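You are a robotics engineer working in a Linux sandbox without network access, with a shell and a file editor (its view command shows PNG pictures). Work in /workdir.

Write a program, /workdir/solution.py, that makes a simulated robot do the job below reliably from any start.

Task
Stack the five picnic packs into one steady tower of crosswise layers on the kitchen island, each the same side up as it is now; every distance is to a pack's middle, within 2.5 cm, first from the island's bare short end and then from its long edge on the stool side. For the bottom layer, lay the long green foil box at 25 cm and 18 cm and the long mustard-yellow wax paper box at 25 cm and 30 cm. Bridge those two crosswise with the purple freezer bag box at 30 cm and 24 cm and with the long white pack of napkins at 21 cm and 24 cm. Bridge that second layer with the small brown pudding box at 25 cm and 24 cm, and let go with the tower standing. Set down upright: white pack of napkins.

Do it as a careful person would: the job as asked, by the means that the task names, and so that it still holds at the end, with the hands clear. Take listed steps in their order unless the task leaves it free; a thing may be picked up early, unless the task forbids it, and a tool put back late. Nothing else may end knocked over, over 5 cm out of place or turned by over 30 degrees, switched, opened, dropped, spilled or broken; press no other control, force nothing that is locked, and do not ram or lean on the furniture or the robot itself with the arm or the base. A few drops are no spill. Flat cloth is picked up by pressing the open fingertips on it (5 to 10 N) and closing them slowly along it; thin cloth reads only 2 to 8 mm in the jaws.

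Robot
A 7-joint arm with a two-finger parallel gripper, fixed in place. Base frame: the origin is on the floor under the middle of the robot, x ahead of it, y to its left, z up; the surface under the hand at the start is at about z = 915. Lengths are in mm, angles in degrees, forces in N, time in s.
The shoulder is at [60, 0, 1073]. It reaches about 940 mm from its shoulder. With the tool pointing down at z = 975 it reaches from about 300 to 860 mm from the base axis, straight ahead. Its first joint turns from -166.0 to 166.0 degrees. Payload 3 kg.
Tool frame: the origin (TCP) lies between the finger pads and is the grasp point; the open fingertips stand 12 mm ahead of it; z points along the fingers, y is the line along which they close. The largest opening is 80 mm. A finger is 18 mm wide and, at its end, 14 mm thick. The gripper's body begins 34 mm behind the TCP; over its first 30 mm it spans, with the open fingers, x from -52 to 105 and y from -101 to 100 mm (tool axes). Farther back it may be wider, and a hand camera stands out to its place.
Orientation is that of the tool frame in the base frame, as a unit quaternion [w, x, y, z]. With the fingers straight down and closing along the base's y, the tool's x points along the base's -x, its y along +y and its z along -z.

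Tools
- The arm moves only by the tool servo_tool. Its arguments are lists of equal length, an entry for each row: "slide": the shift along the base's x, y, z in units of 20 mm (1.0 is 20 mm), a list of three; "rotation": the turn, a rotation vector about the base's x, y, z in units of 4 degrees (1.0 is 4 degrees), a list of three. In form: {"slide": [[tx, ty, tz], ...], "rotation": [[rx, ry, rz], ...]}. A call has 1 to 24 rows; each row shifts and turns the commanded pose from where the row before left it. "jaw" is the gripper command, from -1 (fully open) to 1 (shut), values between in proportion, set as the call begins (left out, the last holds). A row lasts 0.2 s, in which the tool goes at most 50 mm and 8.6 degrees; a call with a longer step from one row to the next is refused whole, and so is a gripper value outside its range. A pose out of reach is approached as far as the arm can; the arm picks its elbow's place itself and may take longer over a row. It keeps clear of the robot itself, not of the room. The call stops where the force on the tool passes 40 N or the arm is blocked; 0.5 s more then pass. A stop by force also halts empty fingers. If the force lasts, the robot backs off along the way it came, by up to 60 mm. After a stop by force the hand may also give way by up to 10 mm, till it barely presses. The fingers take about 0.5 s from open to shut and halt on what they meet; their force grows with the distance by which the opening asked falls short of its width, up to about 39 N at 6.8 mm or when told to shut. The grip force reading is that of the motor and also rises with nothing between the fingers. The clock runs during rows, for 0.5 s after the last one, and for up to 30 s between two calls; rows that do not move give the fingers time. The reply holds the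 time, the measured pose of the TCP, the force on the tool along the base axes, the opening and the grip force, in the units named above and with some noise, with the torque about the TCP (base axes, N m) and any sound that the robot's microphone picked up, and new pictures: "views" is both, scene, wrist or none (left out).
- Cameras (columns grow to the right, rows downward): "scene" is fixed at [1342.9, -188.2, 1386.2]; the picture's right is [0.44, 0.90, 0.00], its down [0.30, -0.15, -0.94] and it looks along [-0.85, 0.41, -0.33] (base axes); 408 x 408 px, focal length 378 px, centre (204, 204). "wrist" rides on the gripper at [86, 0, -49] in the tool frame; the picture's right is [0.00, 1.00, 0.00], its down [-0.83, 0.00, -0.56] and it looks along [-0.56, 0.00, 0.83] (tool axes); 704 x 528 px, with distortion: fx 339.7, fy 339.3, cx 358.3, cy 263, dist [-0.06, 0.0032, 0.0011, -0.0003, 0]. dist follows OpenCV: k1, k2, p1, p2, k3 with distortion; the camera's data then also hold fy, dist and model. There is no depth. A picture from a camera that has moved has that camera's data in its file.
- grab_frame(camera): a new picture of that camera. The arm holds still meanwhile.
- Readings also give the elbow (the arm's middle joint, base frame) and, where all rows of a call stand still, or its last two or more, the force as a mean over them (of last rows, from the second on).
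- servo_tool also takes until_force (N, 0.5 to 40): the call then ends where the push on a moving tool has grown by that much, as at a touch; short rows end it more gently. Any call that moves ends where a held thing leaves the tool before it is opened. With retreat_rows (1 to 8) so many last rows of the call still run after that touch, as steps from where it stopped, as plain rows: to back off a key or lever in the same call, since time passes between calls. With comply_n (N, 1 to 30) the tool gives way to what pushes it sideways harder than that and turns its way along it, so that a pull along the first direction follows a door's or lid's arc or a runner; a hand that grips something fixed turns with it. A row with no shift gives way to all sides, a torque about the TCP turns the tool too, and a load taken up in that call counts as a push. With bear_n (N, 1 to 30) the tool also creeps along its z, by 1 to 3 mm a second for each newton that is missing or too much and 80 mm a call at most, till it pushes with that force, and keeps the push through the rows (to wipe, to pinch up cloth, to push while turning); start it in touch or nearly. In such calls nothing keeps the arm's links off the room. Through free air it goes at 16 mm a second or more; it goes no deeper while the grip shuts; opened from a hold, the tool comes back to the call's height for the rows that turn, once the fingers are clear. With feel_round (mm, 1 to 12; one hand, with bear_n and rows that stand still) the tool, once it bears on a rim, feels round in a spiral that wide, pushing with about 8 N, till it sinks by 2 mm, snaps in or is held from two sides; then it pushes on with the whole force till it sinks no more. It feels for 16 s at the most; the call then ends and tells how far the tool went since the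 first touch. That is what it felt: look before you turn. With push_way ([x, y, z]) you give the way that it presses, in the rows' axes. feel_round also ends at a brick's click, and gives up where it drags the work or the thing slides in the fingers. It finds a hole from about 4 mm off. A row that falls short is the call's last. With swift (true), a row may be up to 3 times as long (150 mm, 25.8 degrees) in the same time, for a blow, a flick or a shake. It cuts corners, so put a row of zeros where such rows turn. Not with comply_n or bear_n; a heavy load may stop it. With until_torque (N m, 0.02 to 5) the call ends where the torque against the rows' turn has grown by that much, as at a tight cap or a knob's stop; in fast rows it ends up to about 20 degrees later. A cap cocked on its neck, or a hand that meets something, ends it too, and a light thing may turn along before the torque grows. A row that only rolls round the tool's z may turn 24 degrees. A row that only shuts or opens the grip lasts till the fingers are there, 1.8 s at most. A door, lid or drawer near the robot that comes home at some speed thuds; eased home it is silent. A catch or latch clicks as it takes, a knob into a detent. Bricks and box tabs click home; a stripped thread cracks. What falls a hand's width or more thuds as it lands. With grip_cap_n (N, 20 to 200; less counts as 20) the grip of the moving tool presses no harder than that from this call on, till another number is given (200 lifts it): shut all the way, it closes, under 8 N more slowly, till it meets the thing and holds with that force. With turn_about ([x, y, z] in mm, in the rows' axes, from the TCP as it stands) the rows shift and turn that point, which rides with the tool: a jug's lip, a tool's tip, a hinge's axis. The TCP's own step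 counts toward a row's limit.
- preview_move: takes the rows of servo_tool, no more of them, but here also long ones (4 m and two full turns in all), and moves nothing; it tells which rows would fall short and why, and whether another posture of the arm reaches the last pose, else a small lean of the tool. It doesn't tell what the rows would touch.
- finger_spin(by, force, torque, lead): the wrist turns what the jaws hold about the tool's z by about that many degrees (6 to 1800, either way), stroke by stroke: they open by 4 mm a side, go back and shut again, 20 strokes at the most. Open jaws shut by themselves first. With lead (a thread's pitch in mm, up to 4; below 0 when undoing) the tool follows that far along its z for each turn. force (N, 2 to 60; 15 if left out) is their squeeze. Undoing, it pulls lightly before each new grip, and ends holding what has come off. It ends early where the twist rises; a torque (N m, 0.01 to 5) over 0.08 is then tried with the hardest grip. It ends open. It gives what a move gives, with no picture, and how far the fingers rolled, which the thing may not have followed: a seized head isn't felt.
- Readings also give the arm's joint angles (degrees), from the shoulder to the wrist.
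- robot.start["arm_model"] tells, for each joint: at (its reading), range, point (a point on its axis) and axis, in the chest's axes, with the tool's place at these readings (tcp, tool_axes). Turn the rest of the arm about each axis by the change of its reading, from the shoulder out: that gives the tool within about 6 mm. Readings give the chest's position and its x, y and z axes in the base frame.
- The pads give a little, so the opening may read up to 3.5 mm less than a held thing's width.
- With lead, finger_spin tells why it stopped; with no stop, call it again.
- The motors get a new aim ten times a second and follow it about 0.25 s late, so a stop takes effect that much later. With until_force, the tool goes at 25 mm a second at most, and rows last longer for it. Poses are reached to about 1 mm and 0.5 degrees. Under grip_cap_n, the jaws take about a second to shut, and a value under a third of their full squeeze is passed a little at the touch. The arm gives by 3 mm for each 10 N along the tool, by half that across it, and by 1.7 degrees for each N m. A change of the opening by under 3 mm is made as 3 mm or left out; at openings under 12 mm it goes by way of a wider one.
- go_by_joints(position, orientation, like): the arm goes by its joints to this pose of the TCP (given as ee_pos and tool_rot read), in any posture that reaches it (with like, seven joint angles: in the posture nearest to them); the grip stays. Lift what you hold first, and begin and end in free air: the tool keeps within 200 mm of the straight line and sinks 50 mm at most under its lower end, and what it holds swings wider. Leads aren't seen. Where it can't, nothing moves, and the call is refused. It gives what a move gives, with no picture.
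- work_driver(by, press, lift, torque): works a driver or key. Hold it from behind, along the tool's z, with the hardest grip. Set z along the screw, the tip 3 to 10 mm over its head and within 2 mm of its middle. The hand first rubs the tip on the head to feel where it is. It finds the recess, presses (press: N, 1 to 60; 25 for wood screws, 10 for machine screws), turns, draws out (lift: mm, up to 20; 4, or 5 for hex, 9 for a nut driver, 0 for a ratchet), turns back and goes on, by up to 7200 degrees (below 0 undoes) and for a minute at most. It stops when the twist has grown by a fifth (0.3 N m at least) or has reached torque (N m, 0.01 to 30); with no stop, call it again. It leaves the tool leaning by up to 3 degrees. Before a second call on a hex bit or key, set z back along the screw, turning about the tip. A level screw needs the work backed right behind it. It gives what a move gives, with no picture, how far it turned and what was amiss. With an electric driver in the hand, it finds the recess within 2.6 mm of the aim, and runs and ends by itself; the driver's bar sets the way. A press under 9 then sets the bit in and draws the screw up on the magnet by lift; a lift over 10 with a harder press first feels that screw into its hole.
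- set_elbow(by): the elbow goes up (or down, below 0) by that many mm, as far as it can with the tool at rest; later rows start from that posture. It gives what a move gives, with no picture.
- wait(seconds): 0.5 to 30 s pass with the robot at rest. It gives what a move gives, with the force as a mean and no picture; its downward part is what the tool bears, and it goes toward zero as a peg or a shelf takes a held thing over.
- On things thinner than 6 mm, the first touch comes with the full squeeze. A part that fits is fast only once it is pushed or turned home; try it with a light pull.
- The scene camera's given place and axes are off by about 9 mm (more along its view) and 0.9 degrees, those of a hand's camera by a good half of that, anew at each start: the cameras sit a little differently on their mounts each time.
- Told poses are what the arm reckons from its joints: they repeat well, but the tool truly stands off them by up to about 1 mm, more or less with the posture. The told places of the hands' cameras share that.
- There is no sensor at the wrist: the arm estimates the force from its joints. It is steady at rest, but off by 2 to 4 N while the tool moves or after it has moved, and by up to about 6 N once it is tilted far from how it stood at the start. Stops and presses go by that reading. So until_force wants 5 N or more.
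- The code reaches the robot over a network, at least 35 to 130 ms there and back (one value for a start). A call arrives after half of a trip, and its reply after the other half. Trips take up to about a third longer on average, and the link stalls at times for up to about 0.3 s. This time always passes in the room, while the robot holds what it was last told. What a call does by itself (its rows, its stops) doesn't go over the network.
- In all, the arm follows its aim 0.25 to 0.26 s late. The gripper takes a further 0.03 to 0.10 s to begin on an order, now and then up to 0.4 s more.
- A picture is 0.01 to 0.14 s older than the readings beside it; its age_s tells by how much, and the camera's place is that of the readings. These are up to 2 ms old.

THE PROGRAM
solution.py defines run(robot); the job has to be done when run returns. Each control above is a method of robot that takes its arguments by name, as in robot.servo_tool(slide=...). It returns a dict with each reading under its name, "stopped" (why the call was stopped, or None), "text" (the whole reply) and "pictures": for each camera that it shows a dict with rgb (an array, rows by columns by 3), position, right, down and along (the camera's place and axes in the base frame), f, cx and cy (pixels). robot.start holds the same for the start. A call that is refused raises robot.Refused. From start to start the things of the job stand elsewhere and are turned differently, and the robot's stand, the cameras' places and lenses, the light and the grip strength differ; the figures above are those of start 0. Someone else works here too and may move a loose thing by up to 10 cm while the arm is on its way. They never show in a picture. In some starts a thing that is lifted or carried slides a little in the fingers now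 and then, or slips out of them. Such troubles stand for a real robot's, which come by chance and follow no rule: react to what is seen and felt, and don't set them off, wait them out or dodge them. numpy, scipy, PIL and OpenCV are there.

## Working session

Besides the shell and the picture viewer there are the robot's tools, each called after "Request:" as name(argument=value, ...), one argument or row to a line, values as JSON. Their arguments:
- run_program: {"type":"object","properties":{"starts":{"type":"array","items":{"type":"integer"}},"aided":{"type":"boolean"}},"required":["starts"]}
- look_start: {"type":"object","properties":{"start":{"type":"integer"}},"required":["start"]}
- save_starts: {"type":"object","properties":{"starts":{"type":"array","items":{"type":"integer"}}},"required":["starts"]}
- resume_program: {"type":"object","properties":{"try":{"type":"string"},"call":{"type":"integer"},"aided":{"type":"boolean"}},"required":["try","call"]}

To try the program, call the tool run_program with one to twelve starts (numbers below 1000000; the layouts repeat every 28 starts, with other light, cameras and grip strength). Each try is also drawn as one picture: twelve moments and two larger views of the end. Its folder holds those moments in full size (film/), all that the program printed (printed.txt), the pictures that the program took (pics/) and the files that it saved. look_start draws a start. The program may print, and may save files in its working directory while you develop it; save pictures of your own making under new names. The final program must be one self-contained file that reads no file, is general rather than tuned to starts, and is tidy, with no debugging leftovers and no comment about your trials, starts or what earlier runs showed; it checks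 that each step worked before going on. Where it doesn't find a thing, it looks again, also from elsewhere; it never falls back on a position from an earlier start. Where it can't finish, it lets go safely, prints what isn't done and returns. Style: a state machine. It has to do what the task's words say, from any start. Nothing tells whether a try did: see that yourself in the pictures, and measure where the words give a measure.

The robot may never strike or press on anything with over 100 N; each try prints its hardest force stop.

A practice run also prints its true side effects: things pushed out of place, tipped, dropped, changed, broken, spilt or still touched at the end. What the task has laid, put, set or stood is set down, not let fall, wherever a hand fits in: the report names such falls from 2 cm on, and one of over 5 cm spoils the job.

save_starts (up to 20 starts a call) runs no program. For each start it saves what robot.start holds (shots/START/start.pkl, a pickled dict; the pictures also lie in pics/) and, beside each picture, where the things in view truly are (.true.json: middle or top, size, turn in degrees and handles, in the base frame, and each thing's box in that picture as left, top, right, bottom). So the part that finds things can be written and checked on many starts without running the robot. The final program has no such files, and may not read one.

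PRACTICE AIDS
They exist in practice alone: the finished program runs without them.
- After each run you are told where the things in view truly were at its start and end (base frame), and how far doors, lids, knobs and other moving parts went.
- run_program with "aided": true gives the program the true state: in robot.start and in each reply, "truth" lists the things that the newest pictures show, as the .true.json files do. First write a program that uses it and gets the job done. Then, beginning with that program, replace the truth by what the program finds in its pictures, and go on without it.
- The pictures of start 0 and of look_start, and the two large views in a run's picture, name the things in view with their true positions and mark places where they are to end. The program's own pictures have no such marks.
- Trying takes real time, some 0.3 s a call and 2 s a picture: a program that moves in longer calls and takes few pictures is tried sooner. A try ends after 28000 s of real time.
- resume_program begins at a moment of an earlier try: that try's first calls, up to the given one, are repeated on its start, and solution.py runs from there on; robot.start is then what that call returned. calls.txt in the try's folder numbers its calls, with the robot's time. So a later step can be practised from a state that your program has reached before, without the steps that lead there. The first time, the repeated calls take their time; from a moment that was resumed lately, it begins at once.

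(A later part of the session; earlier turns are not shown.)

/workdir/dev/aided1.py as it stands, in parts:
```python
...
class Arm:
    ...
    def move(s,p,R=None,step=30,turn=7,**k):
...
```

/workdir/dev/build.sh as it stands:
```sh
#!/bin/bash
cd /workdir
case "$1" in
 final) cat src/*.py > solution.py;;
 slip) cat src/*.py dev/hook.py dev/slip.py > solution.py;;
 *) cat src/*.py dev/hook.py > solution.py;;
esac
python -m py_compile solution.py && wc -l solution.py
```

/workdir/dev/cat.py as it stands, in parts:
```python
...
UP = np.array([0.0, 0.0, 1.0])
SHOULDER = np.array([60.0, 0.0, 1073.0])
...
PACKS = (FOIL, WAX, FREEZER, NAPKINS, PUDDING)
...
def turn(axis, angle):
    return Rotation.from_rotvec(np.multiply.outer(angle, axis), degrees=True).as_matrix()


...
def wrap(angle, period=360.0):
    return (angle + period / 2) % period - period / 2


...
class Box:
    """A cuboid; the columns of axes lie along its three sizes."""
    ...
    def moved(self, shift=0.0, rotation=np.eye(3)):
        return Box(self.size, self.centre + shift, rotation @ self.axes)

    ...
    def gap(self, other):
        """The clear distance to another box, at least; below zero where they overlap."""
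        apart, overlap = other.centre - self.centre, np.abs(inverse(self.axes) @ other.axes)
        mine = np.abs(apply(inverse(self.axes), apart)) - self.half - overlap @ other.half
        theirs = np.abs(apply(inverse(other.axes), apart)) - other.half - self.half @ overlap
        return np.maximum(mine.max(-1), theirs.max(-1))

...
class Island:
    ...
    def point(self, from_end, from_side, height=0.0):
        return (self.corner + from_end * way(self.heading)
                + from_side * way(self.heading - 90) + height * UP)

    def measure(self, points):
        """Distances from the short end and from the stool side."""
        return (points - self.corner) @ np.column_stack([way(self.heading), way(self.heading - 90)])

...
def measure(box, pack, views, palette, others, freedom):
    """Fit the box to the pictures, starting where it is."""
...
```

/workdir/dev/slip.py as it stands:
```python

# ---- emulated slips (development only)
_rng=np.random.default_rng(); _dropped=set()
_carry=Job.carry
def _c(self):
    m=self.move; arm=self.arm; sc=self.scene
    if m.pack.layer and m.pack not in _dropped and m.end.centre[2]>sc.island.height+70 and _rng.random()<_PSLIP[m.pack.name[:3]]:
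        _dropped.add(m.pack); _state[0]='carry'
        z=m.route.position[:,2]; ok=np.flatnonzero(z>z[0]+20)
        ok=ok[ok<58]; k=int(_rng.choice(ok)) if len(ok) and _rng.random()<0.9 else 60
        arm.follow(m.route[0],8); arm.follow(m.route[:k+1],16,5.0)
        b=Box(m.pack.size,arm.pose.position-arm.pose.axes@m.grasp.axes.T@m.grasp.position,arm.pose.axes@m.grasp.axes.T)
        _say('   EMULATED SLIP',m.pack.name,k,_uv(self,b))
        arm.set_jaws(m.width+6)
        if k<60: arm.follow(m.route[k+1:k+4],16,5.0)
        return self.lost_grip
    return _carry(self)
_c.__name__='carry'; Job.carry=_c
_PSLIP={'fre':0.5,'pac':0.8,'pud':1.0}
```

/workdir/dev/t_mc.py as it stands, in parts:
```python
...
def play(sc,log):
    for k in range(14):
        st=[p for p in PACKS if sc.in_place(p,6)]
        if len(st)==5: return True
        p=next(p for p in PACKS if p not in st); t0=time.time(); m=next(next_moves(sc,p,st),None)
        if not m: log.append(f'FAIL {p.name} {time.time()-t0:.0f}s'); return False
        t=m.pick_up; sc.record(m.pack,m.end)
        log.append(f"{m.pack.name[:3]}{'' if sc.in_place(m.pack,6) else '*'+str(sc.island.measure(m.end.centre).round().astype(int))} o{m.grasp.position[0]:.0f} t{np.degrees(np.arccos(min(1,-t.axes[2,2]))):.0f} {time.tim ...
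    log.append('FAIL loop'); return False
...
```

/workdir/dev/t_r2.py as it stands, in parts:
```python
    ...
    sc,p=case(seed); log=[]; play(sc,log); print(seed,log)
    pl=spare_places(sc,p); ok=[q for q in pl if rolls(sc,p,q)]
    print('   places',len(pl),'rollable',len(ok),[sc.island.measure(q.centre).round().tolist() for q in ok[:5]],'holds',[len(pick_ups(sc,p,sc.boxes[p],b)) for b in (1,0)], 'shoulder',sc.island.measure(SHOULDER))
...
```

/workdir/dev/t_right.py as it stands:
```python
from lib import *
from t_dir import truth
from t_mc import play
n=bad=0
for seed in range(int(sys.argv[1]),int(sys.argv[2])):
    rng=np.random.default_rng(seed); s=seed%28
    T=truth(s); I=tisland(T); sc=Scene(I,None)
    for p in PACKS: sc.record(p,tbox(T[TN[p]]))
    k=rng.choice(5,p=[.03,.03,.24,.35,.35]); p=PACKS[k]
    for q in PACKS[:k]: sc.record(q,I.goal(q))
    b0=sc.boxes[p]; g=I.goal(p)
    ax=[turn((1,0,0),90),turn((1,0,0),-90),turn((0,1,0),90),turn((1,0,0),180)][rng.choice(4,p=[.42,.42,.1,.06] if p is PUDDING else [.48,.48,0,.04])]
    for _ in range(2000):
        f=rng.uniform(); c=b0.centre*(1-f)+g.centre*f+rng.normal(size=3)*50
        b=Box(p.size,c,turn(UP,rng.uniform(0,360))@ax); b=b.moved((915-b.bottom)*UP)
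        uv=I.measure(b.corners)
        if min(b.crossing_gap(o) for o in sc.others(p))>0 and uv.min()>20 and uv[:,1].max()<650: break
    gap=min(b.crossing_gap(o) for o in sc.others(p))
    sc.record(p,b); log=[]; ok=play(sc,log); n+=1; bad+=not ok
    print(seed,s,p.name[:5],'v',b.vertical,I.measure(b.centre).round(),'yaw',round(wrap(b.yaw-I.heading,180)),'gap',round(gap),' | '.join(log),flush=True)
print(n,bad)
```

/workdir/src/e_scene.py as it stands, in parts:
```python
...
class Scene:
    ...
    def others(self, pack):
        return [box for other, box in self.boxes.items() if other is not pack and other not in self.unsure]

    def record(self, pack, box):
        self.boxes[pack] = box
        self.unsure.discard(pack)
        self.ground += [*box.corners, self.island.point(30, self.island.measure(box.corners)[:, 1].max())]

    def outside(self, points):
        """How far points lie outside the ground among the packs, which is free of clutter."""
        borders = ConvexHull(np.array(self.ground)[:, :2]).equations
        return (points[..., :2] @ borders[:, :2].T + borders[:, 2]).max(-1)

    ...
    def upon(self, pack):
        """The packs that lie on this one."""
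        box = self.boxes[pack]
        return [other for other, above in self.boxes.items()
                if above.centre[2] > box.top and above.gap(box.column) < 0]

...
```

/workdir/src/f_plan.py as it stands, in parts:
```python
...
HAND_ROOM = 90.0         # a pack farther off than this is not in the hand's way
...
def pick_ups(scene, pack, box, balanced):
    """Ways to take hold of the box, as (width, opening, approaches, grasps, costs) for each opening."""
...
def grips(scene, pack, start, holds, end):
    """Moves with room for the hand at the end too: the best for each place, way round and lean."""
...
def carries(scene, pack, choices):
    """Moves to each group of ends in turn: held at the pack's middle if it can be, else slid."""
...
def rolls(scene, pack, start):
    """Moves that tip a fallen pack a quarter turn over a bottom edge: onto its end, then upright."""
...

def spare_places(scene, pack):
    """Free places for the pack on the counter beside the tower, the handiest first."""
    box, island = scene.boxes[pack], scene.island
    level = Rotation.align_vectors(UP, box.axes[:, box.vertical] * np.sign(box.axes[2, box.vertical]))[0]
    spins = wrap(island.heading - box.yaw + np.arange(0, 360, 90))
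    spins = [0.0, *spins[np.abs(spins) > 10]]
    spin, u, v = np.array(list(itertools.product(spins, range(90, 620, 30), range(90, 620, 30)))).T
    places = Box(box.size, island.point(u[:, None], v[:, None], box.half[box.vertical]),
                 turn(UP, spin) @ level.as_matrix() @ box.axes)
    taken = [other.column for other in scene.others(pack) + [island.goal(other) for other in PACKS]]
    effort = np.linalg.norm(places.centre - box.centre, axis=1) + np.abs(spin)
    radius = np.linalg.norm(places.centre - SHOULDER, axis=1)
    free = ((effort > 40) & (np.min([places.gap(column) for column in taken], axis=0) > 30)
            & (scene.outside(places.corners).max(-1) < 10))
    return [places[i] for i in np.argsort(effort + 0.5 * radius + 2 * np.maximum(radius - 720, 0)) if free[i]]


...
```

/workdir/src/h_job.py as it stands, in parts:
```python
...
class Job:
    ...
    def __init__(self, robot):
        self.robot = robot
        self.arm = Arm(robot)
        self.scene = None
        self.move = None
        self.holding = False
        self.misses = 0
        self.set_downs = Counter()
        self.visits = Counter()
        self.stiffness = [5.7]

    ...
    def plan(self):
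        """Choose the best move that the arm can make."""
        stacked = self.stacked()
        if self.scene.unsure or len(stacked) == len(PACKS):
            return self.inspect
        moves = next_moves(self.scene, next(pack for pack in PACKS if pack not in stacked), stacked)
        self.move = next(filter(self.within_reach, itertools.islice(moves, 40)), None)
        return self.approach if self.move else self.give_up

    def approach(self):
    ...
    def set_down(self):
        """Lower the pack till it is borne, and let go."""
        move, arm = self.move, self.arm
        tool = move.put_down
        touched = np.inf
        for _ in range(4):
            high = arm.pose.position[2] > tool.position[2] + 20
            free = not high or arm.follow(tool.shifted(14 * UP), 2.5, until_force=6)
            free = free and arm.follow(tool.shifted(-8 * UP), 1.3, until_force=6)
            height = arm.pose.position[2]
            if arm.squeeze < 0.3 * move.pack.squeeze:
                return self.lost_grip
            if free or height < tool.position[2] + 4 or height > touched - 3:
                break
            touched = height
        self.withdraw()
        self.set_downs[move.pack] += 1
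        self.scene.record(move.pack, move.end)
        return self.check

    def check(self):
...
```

View /workdir/dev/m.png

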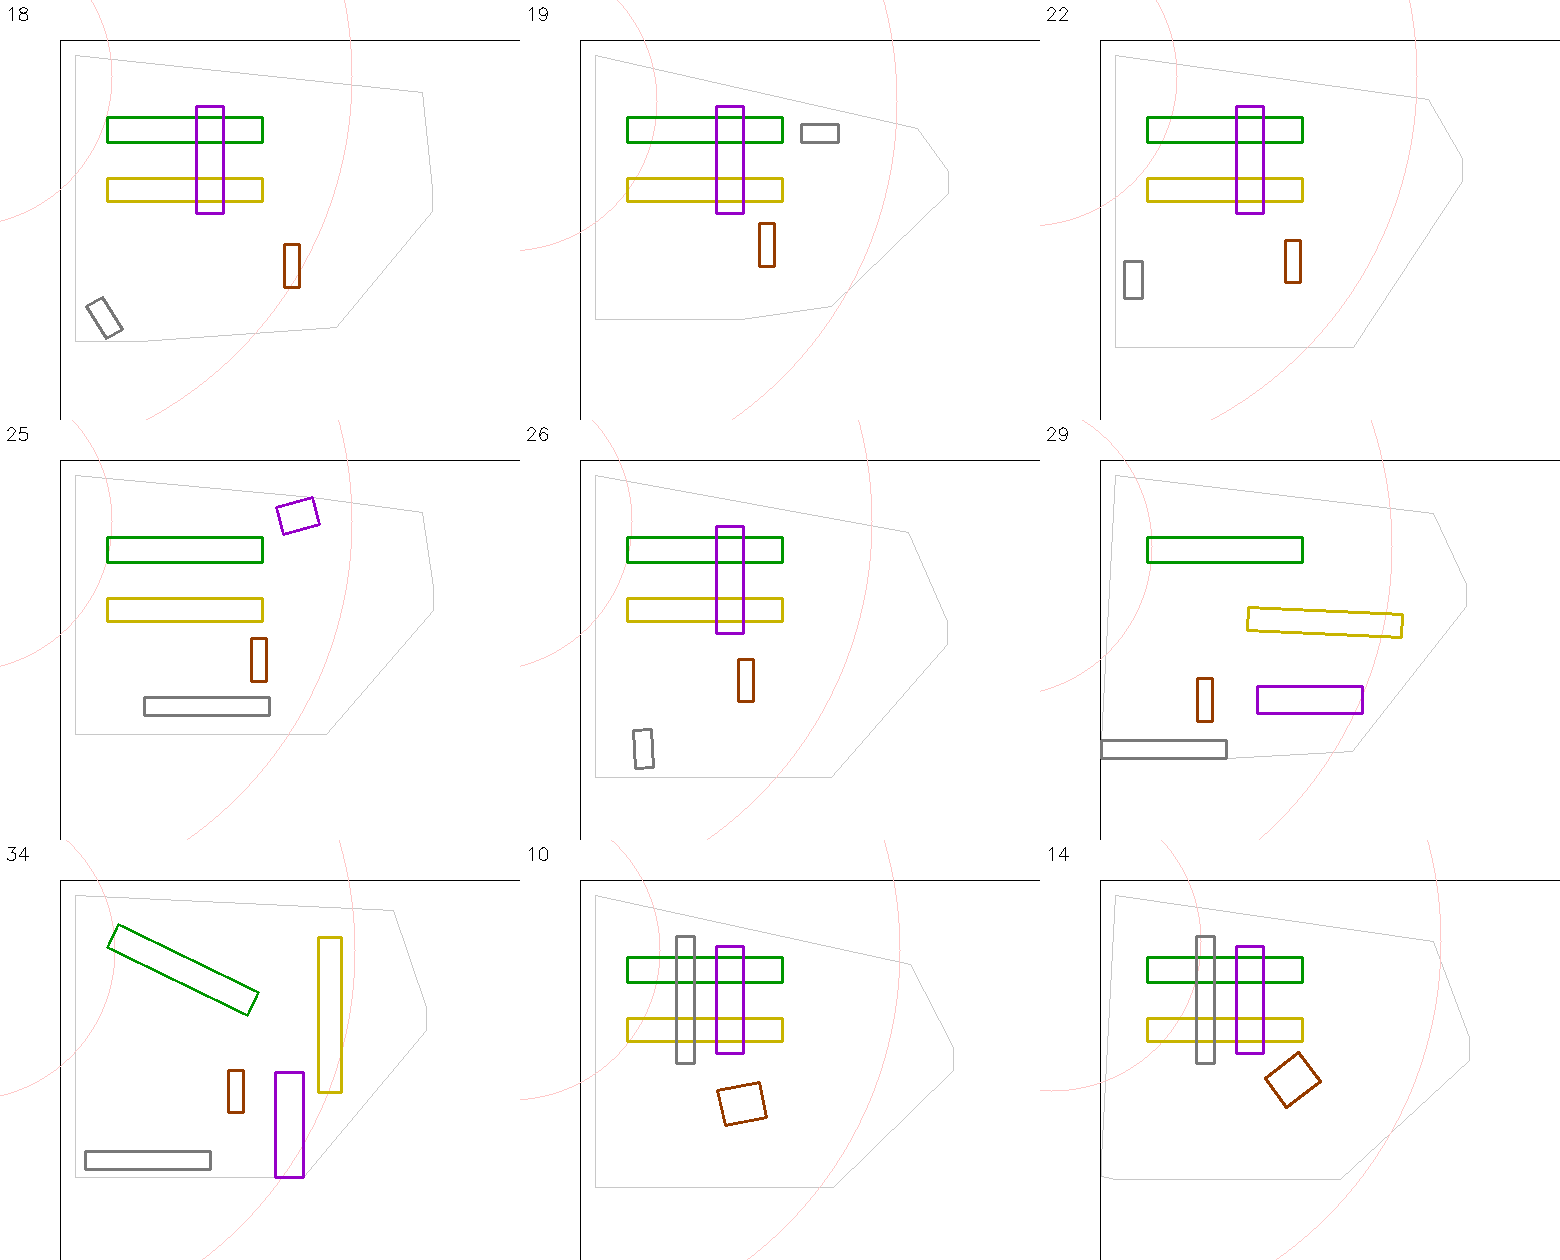

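```bash
cd /workdir && python - <<'E'
p='src/f_plan.py'; s=open(p).read()
old=s[s.index('def spare_places'):]
new='''def spare_places(scene, pack, berth):
    """Free places on the counter at least this far from the tower's site, the handiest first."""
    box, island = scene.boxes[pack], scene.island
    level = Rotation.align_vectors(UP, box.axes[:, box.vertical] * np.sign(box.axes[2, box.vertical]))[0]
    spins = wrap(island.heading - box.yaw + np.arange(0, 360, 90 if box.upright else 45))
    spins = [0.0, *spins[np.abs(spins) > 10]]
    spin, u, v = np.array(list(itertools.product(spins, range(60, 620, 30), range(60, 620, 30)))).T
    places = Box(box.size, island.point(u[:, None], v[:, None], box.half[box.vertical]),
                 turn(UP, spin) @ level.as_matrix() @ box.axes)
    effort = np.linalg.norm(places.centre - box.centre, axis=1) + np.abs(spin)
    radius = np.linalg.norm(places.centre - SHOULDER, axis=1)
    free = np.all([effort > 40, scene.outside(places.corners).max(-1) < 10]
                  + [places.gap(other.column) > 30 for other in scene.others(pack)]
                  + [places.gap(island.goal(other).column) > berth for other in PACKS], axis=0)
    return [places[i] for i in np.argsort(effort + 0.5 * radius + 2 * np.maximum(radius - 720, 0)) if free[i]]


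def asides(scene, pack, suits=lambda place: True, berth=30.0):
    """Moves that take the pack to a spare place that suits."""
    places = itertools.islice(filter(suits, spare_places(scene, pack, berth)), 25)
    yield from carries(scene, pack, ([place] for place in places))


def clearings(scene, pack, movable, reach=HAND_ROOM):
    """Moves that take a neighbour, or one of its neighbours, away from the pack."""
    box = scene.boxes[pack]
    rest = [other for other in movable if other is not pack]
    near = sorted((other for other in rest if box.gap(scene.boxes[other]) < reach and not scene.upon(other)),
                  key=lambda other: box.gap(scene.boxes[other]))
    for other in near:
        yield from asides(scene, other, lambda place: box.gap(place) > reach + 10)
    for other in near:
        yield from clearings(scene, other, rest)


def next_moves(scene, pack, stacked):
    """Moves toward having the pack in the tower, the best first; the tower is undone only at need."""
    box, goal = scene.boxes[pack], scene.island.goal(pack)
    goals = goal, goal.moved(0, turn(goal.axes[:, 2], 180))
    loose = [other for other in PACKS if other not in stacked]
    in_the_way = scene.upon(pack) + [
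        other for other in PACKS if other is not pack and scene.boxes[other].gap(goal.column) < 8
        and (other in loose or other.layer > pack.layer) and pack is loose[0] and box.upright]

    def handy(place):
        holds = pick_ups(scene, pack, place, pack.layer > 0)
        return any(grips(scene, pack, place, holds, end) for end in goals)

    if in_the_way:
        pack = in_the_way[0]
        while scene.upon(pack):
            pack = scene.upon(pack)[0]
        yield from asides(scene, pack)
    elif pack is not loose[0]:
        yield from asides(scene, pack, berth=HAND_ROOM)
    elif box.upright:
        yield from carries(scene, pack, [goals])
        yield from asides(scene, pack, handy)
    else:
        yield from rolls(scene, pack, box)
        yield from asides(scene, pack, lambda place: rolls(scene, pack, place), berth=-np.inf)
    yield from clearings(scene, pack, loose)
    yield from clearings(scene, pack, [other for other in PACKS if other.layer], 1.5 * HAND_ROOM)
'''
s=s.replace(old,new); open(p,'w').write(s)
p='src/e_scene.py'; s=open(p).read()
s=s.replace('''        self.ground += [*box.corners, self.island.point(30, self.island.measure(box.corners)[:, 1].max())]
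''','''        from_end, from_side = self.island.measure(box.corners).max(0)
        self.ground += [*box.corners, self.island.point(from_end, 30), self.island.point(30, from_side)]
''')
open(p,'w').write(s)
p='src/h_job.py'; s=open(p).read()
s=s.replace('''        moves = next_moves(self.scene, next(pack for pack in PACKS if pack not in stacked), stacked)
        self.move = next(filter(self.within_reach, itertools.islice(moves, 40)), None)
        return self.approach if self.move else self.give_up
''','''        waiting = [pack for pack in PACKS if pack not in stacked]
        pack = self.trapped if self.trapped in waiting else waiting[0]
        moves = itertools.islice(next_moves(self.scene, pack, stacked), 40)
        self.move = next(filter(self.within_reach, moves), None)
        if not self.move:
            return self.give_up
        if self.move.pack in stacked:
            self.trapped = pack
        return self.approach
''')
s=s.replace('''        self.holding = False
        self.misses = 0
''','''        self.holding = False
        self.trapped = None      # a pack for whose sake the tower is being undone
        self.misses = 0
''')
s=s.replace('''        self.set_downs[move.pack] += 1
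''','''        self.set_downs[move.pack] += 1
        if move.pack is self.trapped:
            self.trapped = None
''')
open(p,'w').write(s)
p='dev/t_mc.py'; s=open(p).read()
s=s.replace("    for k in range(14):","    trapped=None\n    for k in range(20):").replace("p=next(p for p in PACKS if p not in st); t0","W=[p for p in PACKS if p not in st]; p=trapped if trapped in W else W[0]; t0").replace("        t=m.pick_up; sc.record","        trapped=p if m.pack in st else None if m.pack is trapped else trapped\n        t=m.pick_up; sc.record")
open(p,'w').write(s)
p='dev/t_r2.py'; s=open(p).read()
s=s.replace("spare_places(sc,p)","spare_places(sc,p,-999)"); open(p,'w').write(s)
E
cd dev && (timeout 570 python t_right.py 0 22 > /tmp/p1.txt & timeout 570 python t_right.py 22 44 > /tmp/p2.txt; wait; cat /tmp/p1.txt /tmp/p2.txt | sed 's/ o-\?[0-9]* / /g; s/ [01]s//g' | cut -c1-300)
```

```text
0 0 pack  v 1 [269. 383.] yaw 0 gap 7 fre*[480 240] t2 | pud*[360 570] t0 | fre*[540 240] t0 | pud*[360 600] t0 | fre*[570 210] t0 | FAIL pack of napkins
1 1 pack  v 1 [140. 452.] yaw 61 gap 2 pac*[420 450] t0 | pac*[319 551] t30 | pac*[ 60 540] t0 | pac*[222 540] t60 | pac t0 | pud t0
2 2 freez v 1 [514. 468.] yaw 62 gap 97 fre*[480 420] t0 | fre*[417 537] t60 | fre*[390 540] t0 | fre*[491 439] t60 | fre t0 | pac t0 | pud t0
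3 3 freez v 1 [538. 319.] yaw -39 gap 28 fre*[480 300] t5 | fre*[480 168] t30 | fre*[480 120] t0 | fre*[480 262] t60 | fre t0 | pac t0 | pud t0
4 4 puddi v 1 [262. 445.] yaw -56 gap 45 pud*[240 480] t5 2s | pud*[183 480] t45 | pud*[150 450] t0 | pud*[150 528] t30 | pud t0
5 5 puddi v 1 [474. 422.] yaw 39 gap 85 pud*[420 450] t0 | pud*[376 487] t45 | pud*[360 480] t0 | pud*[304 536] t45 | pud t0
6 6 pack  v 1 [211. 480.] yaw 49 gap 15 pac*[210 540] t0 | pac*[ 67 540] t30 | pac*[480 120] t0 2s | pac*[480 282] t60 | pac t0 | pud t0
7 7 pack  v 1 [178. 500.] yaw 88 gap 51 pac*[183 357] t30 | pac*[ 90 510] t0 | pac*[252 516] t60 | pac t0 | pud t0
8 8 pack  v 2 [187. 464.] yaw -83 gap 15 pac*[150 480] t0 | pac*[312 480] t60 | pac*[150 480] t0 | pac*[312 480] t60 | pac t0 | pud t0
9 9 puddi v 1 [480. 500.] yaw 69 gap 125 pud*[420 480] t0 | pud*[441 426] t45 | pud*[390 420] t15 | pud*[334 476] t45 | pud t0
10 10 puddi v 1 [325. 448.] yaw 12 gap 66 fre*[480 150] t2 | pud*[360 480] t0 | fre t0 | pud*[304 492] t38 | pud*[300 480] t0 | pud*[222 480] t45 | pud t0
11 11 freez v 1 [451. 527.] yaw 24 gap 6 fre*[480 390] t0 | fre*[480 258] t30 | fre*[480 270] t0 | fre*[480 128] t52 | fre t0 | pac t0 | pud t0
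12 12 freez v 1 [525. 508.] yaw -29 gap 9 fre*[480 330] t5 | fre*[480 198] t30 | fre*[480 150] t0 | fre*[480 292] t60 | fre t0 | pac t0 | pud t0
13 13 puddi v 0 [425. 372.] yaw 23 gap 38 pud*[390 420] t15 | pud*[446 364] t38 | pud t0
14 14 puddi v 1 [386. 400.] yaw 37 gap 23 fre*[120 480] t2 | pud*[390 480] t0 | fre t0 | pud*[344 515] t45 | pud*[330 510] t0 | pud*[252 510] t45 | pud t0
15 15 puddi v 1 [299. 375.] yaw 89 gap 9 fre*[480 210] t2 | pud*[240 510] t10 | fre t0 | pud*[240 510] t0 | pud*[199 551] t30 | pud*[180 540] t0 | pud*[258 540] t45 | pud t0
16 16 pack  v 1 [293. 492.] yaw 90 gap 24 pac*[210 510] t0 | pac*[311 409] t30 | pac*[480  90] t0 3s | pac*[480 252] t60 | pac t0 | pud t0
17 17 puddi v 1 [213. 367.] yaw -5 gap 5 pac*[150  60] t17 | fre*[480 210] t2 | FAIL pudding box
18 18 pack  v 1 [249. 504.] yaw 32 gap 63 pac*[210 480] t0 | pac*[ 89 556] t30 | pac*[ 60 420] t0 | pac*[222 420] t60 | pac t0 | pud t0
19 19 pack  v 1 [226. 408.] yaw -13 gap 4 pac*[480 330] t15 3s | pac*[480 187] t30 | pac*[480 150] t0 | pac*[480 312] t60 | pac t0 | pud t0
20 20 freez v 1 [398. 381.] yaw 30 gap 8 fre*[270 420] t0 | fre*[138 420] t30 | fre*[120 420] t0 | fre*[262 420] t60 | fre t0 | pac t0 | pud t0
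21 21 puddi v 1 [421. 383.] yaw 17 gap 26 pud*[300 480] t0 2s | pud*[245 497] t38 | pud*[240 480] t0 | pud*[162 480] t45 | pud t0
22 2
22 22 pack  v 1 [298. 490.] yaw -36 gap 9 pac*[210 480] t0 | pac*[ 67 480] t30 | pac*[450  60] t0 4s | pac*[450 222] t60 | pac t0 | pud t0
23 23 puddi v 1 [398. 438.] yaw 81 gap 49 pud*[450 420] t0 | pud*[459 363] t52 | pud*[420 420] t0 | pud*[476 364] t60 | pud t0
24 24 pack  v 1 [192. 511.] yaw -4 gap 13 pac*[ 50 501] t30 | pac*[ 60 510] t0 | pac*[222 510] t60 | pac t0 | pud t0
25 25 freez v 1 [491. 294.] yaw -75 gap 23 fre*[510 240] t0 | fre*[476 112] t30 | fre*[480  90] t0 | fre*[480 232] t60 | fre t0 | pac t0 | pud t0
26 26 pack  v 1 [310. 565.] yaw 3 gap 42 pac*[270 570] t0 | pac*[127 578] t30 | pac*[240 420] t0 | pac*[125 535] t52 | pac t0 | pud t0
27 27 puddi v 1 [322. 389.] yaw -41 gap 11 fre*[480 240] t2 | pud*[300 510] t0 | fre t0 | pud*[270 480] t0 | pud*[213 480] t38 | pud*[210 480] t0 | pud*[132 480] t45 | pud t0
28 0 puddi v 0 [410. 423.] yaw 79 gap 62 pud*[390 420] t22 | pud*[334 476] t45 | pud t0
29 1 wax p v 1 [450. 325.] yaw -3 gap 22 wax*[450 270] t0 3s | wax*[324 396] t30 | pac*[ 90 480] t0 2s | wax*[210 270] t0 | wax*[210 447] t45 | pud*[360 420] t0 26s | wax t0 | fre t0 | pac t0 | pud t0
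30 2 freez v 1 [446. 451.] yaw 73 gap 40 fre*[486 325] t30 | fre*[480 330] t0 | fre*[480 188] t52 | fre t0 | pac t0 | pud t0
31 3 puddi v 1 [363. 499.] yaw -51 gap 101 pud*[270 480] t0 2s | pud*[213 480] t38 | pud*[210 480] t0 | pud*[132 480] t45 | pud t0
32 4 freez v 1 [429. 457.] yaw -57 gap 19 fre*[480 450] t0 | fre*[480 318] t30 | fre*[480 330] t0 | fre*[480 188] t30 | fre t0 | pac t0 | pud t0
33 5 pack  v 1 [116. 474.] yaw 64 gap 23 pac*[150 480] t0 | pac*[251 379] t30 | pac*[240 420] t0 | pac*[125 535] t52 | pac t0 | pud t0
34 6 foil  v 1 [246. 180.] yaw -26 gap 36 foi*[240 210] t0 | foi*[113  83] t38 | foi*[120  60] t0 | foi*[247 187] t60 | foi t0 | wax t0 2s | fre t0 | pac t0 | pud t0
35 7 pack  v 1 [281. 553.] yaw 4 gap 52 pac*[138 564] t30 | pac*[ 90 510] t0 | pac*[252 510] t60 | pac t0 | pud t0
36 8 freez v 1 [501. 490.] yaw 38 gap 48 fre*[510 420] t0 | fre*[510 288] t30 | fre*[510 300] t0 | fre*[510 158] t52 | fre t0 | pac t0 | pud t0
37 9 puddi v 1 [412. 417.] yaw -52 gap 39 pud*[300 480] t0 3s | pud*[243 480] t38 | pud*[150 450] t0 | pud*[150 528] t30 | pud t0
38 10 pack  v 1 [262. 415.] yaw 8 gap 11 pac*[150 450] t10 | pac*[291 429] t30 | pac*[ 60 570] t0 2s | pac*[222 570] t60 | pac t0 | pud t0
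39 11 pack  v 1 [135. 490.] yaw 53 gap 46 pac*[221 376] t30 | pac*[ 60 570] t0 2s | pac*[222 570] t60 | pac t0 | pud t0
40 12 puddi v 1 [326. 378.] yaw 9 gap 13 fre*[480 240] t2 | fre*[510 210] t0 | pac*[150  60] t2 | fre*[540 180] t0 | FAIL pudding box
41 13 puddi v 1 [311. 403.] yaw -86 gap 17 pud*[150 510] t10 3s | pud*[154 567] t30 | pud*[232 562] t45 | pud t0
42 14 puddi v 1 [394. 431.] yaw 83 gap 41 pud*[390 450] t0 | pud*[431 409] t30 | pud*[420 390] t5 | pud*[364 446] t45 | pud t0
43 15 puddi v 1 [312. 563.] yaw -89 gap 159 pud*[300 540] t0 | pud*[259 581] t30 | pud*[210 540] t0 | pud*[288 540] t60 | pud t0
22 1
```

```bash
cd /workdir && dev/build.sh slip && cp -r src /tmp/src_v2
```

```text
1523 solution.py
```

Request:
run_program(
  starts=[1,3,5,7,9,11],
  aided=true,
)

```text
start 1: the program ran to its end; ended at 569 s after 278 calls; force stops 0; side effects: none; picture: runs/013_start1/film.png
truly, at the start (base frame, mm): aluminum foil box middle [533.0, 530.0, 940.0], turned -135.0 degrees; island end top [573.0, 290.0, 915.0], turned -135.0 degrees; wax paper box middle [678.0, 479.0, 937.0], turned -135.0 degrees; freezer bags box middle [753.0, 262.0, 952.0], turned -45.0 degrees; pack of napkins middle [578.0, -57.0, 952.0], turned -135.0 degrees; pudding box middle [582.0, 129.0, 951.0], turned -45.0 degrees
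truly, at the end (base frame, mm): aluminum foil box middle [379.0, 316.0, 940.0], turned -135.0 degrees; island end top [573.0, 290.0, 915.0], turned -135.0 degrees; wax paper box middle [463.0, 230.0, 937.0], turned -135.0 degrees; freezer bags box middle [459.0, 308.0, 1001.0], turned -45.0 degrees; pack of napkins middle [395.0, 243.0, 1001.0], turned -45.0 degrees; pudding box middle [421.0, 273.0, 1075.0], turned -135.0 degrees
The freezer bag box slipped out of the fingers.
The pack of napkins slipped out of the fingers.
The pudding box slipped out of the fingers.
The tower stands.
t 569.0 {'survey': 1, 'inspect': 10, 'plan': 14, 'approach': 14, 'grip': 14, 'carry': 12, 'set_down': 9, 'check': 9, 'lost_grip': 3, 'search': 5, 'review': 1}

start 3: the program ran to its end; ended at 544 s after 284 calls; force stops 1, the hardest at 40 N; side effects: none; picture: runs/013_start3/film.png
truly, at the start (base frame, mm): aluminum foil box middle [508.0, 542.0, 940.0], turned -135.0 degrees; island end top [608.0, 255.0, 915.0], turned -135.0 degrees; wax paper box middle [700.0, 446.0, 937.0], turned -135.0 degrees; freezer bags box middle [813.0, 205.0, 952.0], turned -45.0 degrees; pack of napkins middle [640.0, -50.0, 952.0], turned -135.0 degrees; pudding box middle [708.0, 165.0, 951.0], turned -45.0 degrees
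truly, at the end (base frame, mm): aluminum foil box middle [417.0, 277.0, 940.0], turned -135.0 degrees; island end top [608.0, 255.0, 915.0], turned -135.0 degrees; wax paper box middle [504.0, 194.0, 937.0], turned -134.0 degrees; freezer bags box middle [497.0, 271.0, 1001.0], turned -45.0 degrees; pack of napkins middle [434.0, 205.0, 1001.0], turned -45.0 degrees; pudding box middle [461.0, 237.0, 1075.0], turned 46.0 degrees
The pudding box slipped out of the fingers.
The pudding box slipped out of the fingers.
The tower stands.
t 544.4 {'survey': 1, 'inspect': 13, 'plan': 14, 'approach': 14, 'grip': 14, 'carry': 14, 'set_down': 12, 'check': 12, 'lost_grip': 2, 'search': 2, 'review': 1}

start 5: the program ran to its end; ended at 284 s after 130 calls; force stops 0; side effects: box was dropped, not set down; pudding box was let fall 18 cm into its place; picture: runs/013_start5/film.png
truly, at the start (base frame, mm): aluminum foil box middle [573.0, 502.0, 940.0], turned -135.0 degrees; island end top [573.0, 219.0, 915.0], turned -135.0 degrees; wax paper box middle [727.0, 373.0, 937.0], turned -135.0 degrees; freezer bags box middle [819.0, 194.0, 952.0], turned -45.0 degrees; pack of napkins middle [590.0, -107.0, 952.0], turned -135.0 degrees; pudding box middle [686.0, 143.0, 951.0], turned -45.0 degrees
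truly, at the end (base frame, mm): aluminum foil box middle [381.0, 245.0, 940.0], turned -135.0 degrees; island end top [573.0, 219.0, 915.0], turned -135.0 degrees; wax paper box middle [466.0, 159.0, 937.0], turned -134.0 degrees; freezer bags box middle [460.0, 236.0, 1001.0], turned -44.0 degrees; pack of napkins middle [398.0, 172.0, 1001.0], turned -44.0 degrees; pudding box middle [557.0, 153.0, 930.0], turned 45.0 degrees; lid middle [933.0, -71.0, 1158.0], turned -135.0 degrees; bread roll middle [758.0, -235.0, 962.0]; coupon book middle [728.0, -255.0, 937.0], turned -151.0 degrees; crossword book middle [753.0, -237.0, 921.0], turned -147.0 degrees; water bottle middle [933.0, -71.0, 1039.0], turned -135.0 degrees
The pudding box slipped out of the fingers.
Not in the tower: pudding box
t 283.8 {'survey': 1, 'inspect': 6, 'plan': 7, 'approach': 5, 'grip': 5, 'carry': 5, 'set_down': 4, 'check': 4, 'lost_grip': 1, 'search': 2, 'give_up': 1}

start 7: the program ran to its end; ended at 354 s after 168 calls; force stops 0; side effects: pudding box was let fall 4 cm into its place; picture: runs/013_start7/film.png
truly, at the start (base frame, mm): aluminum foil box middle [511.0, 457.0, 940.0], turned -135.0 degrees; island end top [573.0, 219.0, 915.0], turned -135.0 degrees; wax paper box middle [706.0, 390.0, 937.0], turned -135.0 degrees; freezer bags box middle [738.0, 190.0, 952.0], turned -45.0 degrees; pack of napkins middle [609.0, 2.0, 952.0], turned -135.0 degrees; pudding box middle [585.0, 106.0, 951.0], turned -45.0 degrees
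truly, at the end (base frame, mm): aluminum foil box middle [383.0, 245.0, 940.0], turned -135.0 degrees; island end top [573.0, 219.0, 915.0], turned -135.0 degrees; wax paper box middle [468.0, 160.0, 937.0], turned -135.0 degrees; freezer bags box middle [462.0, 236.0, 1001.0], turned -45.0 degrees; pack of napkins middle [397.0, 173.0, 1001.0], turned -45.0 degrees; pudding box middle [424.0, 201.0, 1075.0], turned -135.0 degrees
The pack of napkins slipped out of the fingers.
The pudding box slipped out of the fingers.
The tower stands.
t 353.4 {'survey': 1, 'inspect': 7, 'plan': 9, 'approach': 8, 'search': 3, 'grip': 7, 'carry': 7, 'set_down': 5, 'check': 5, 'lost_grip': 2, 'review': 1}

start 9: the program ran to its end; ended at 529 s after 261 calls; force stops 0; side effects: box was dropped, not set down; pudding box was let fall 14 cm into its place; picture: runs/013_start9/film.png
truly, at the start (base frame, mm): aluminum foil box middle [562.0, 484.0, 940.0], turned -135.0 degrees; island end top [573.0, 290.0, 915.0], turned -135.0 degrees; wax paper box middle [695.0, 456.0, 937.0], turned -135.0 degrees; freezer bags box middle [735.0, 257.0, 952.0], turned -45.0 degrees; pack of napkins middle [583.0, 3.0, 952.0], turned -135.0 degrees; pudding box middle [646.0, 206.0, 951.0], turned -45.0 degrees
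truly, at the end (base frame, mm): aluminum foil box middle [380.0, 314.0, 940.0], turned -135.0 degrees; island end top [573.0, 290.0, 915.0], turned -135.0 degrees; wax paper box middle [464.0, 229.0, 937.0], turned -135.0 degrees; freezer bags box middle [628.0, 476.0, 952.0], turned -45.0 degrees; pack of napkins middle [225.0, 330.0, 952.0], turned -135.0 degrees; pudding box middle [572.0, 227.0, 930.0], turned 57.0 degrees
The freezer bag box slipped out of the fingers.
The pudding box slipped out of the fingers.
Not in the tower: freezer bag box, pack of napkins, pudding box
t 528.7 {'survey': 1, 'inspect': 12, 'plan': 14, 'approach': 13, 'grip': 13, 'carry': 13, 'set_down': 11, 'check': 11, 'lost_grip': 2, 'search': 2, 'give_up': 1}

start 11: the program ran to its end; ended at 577 s after 290 calls; force stops 0; side effects: box was dropped, not set down; pudding box was let fall 15 cm into its place; picture: runs/013_start11/film.png
truly, at the start (base frame, mm): aluminum foil box middle [559.0, 426.0, 940.0], turned -135.0 degrees; island end top [573.0, 219.0, 915.0], turned -135.0 degrees; wax paper box middle [665.0, 410.0, 937.0], turned -135.0 degrees; freezer bags box middle [748.0, 173.0, 952.0], turned -45.0 degrees; pack of napkins middle [540.0, -106.0, 952.0], turned -135.0 degrees; pudding box middle [669.0, 123.0, 951.0], turned -45.0 degrees
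truly, at the end (base frame, mm): aluminum foil box middle [383.0, 243.0, 940.0], turned -135.0 degrees; island end top [573.0, 219.0, 915.0], turned -135.0 degrees; wax paper box middle [468.0, 159.0, 937.0], turned -135.0 degrees; freezer bags box middle [611.0, 425.0, 952.0], turned -46.0 degrees; pack of napkins middle [225.0, 256.0, 952.0], turned -135.0 degrees; pudding box middle [546.0, 151.0, 930.0], turned 44.0 degrees
The freezer bag box slipped out of the fingers.
The pack of napkins slipped out of the fingers.
The pudding box slipped out of the fingers.
Not in the tower: freezer bag box, pack of napkins, pudding box
t 576.6 {'survey': 1, 'inspect': 11, 'plan': 16, 'approach': 15, 'grip': 14, 'carry': 13, 'set_down': 10, 'check': 10, 'search': 5, 'lost_grip': 3, 'give_up': 1}
```

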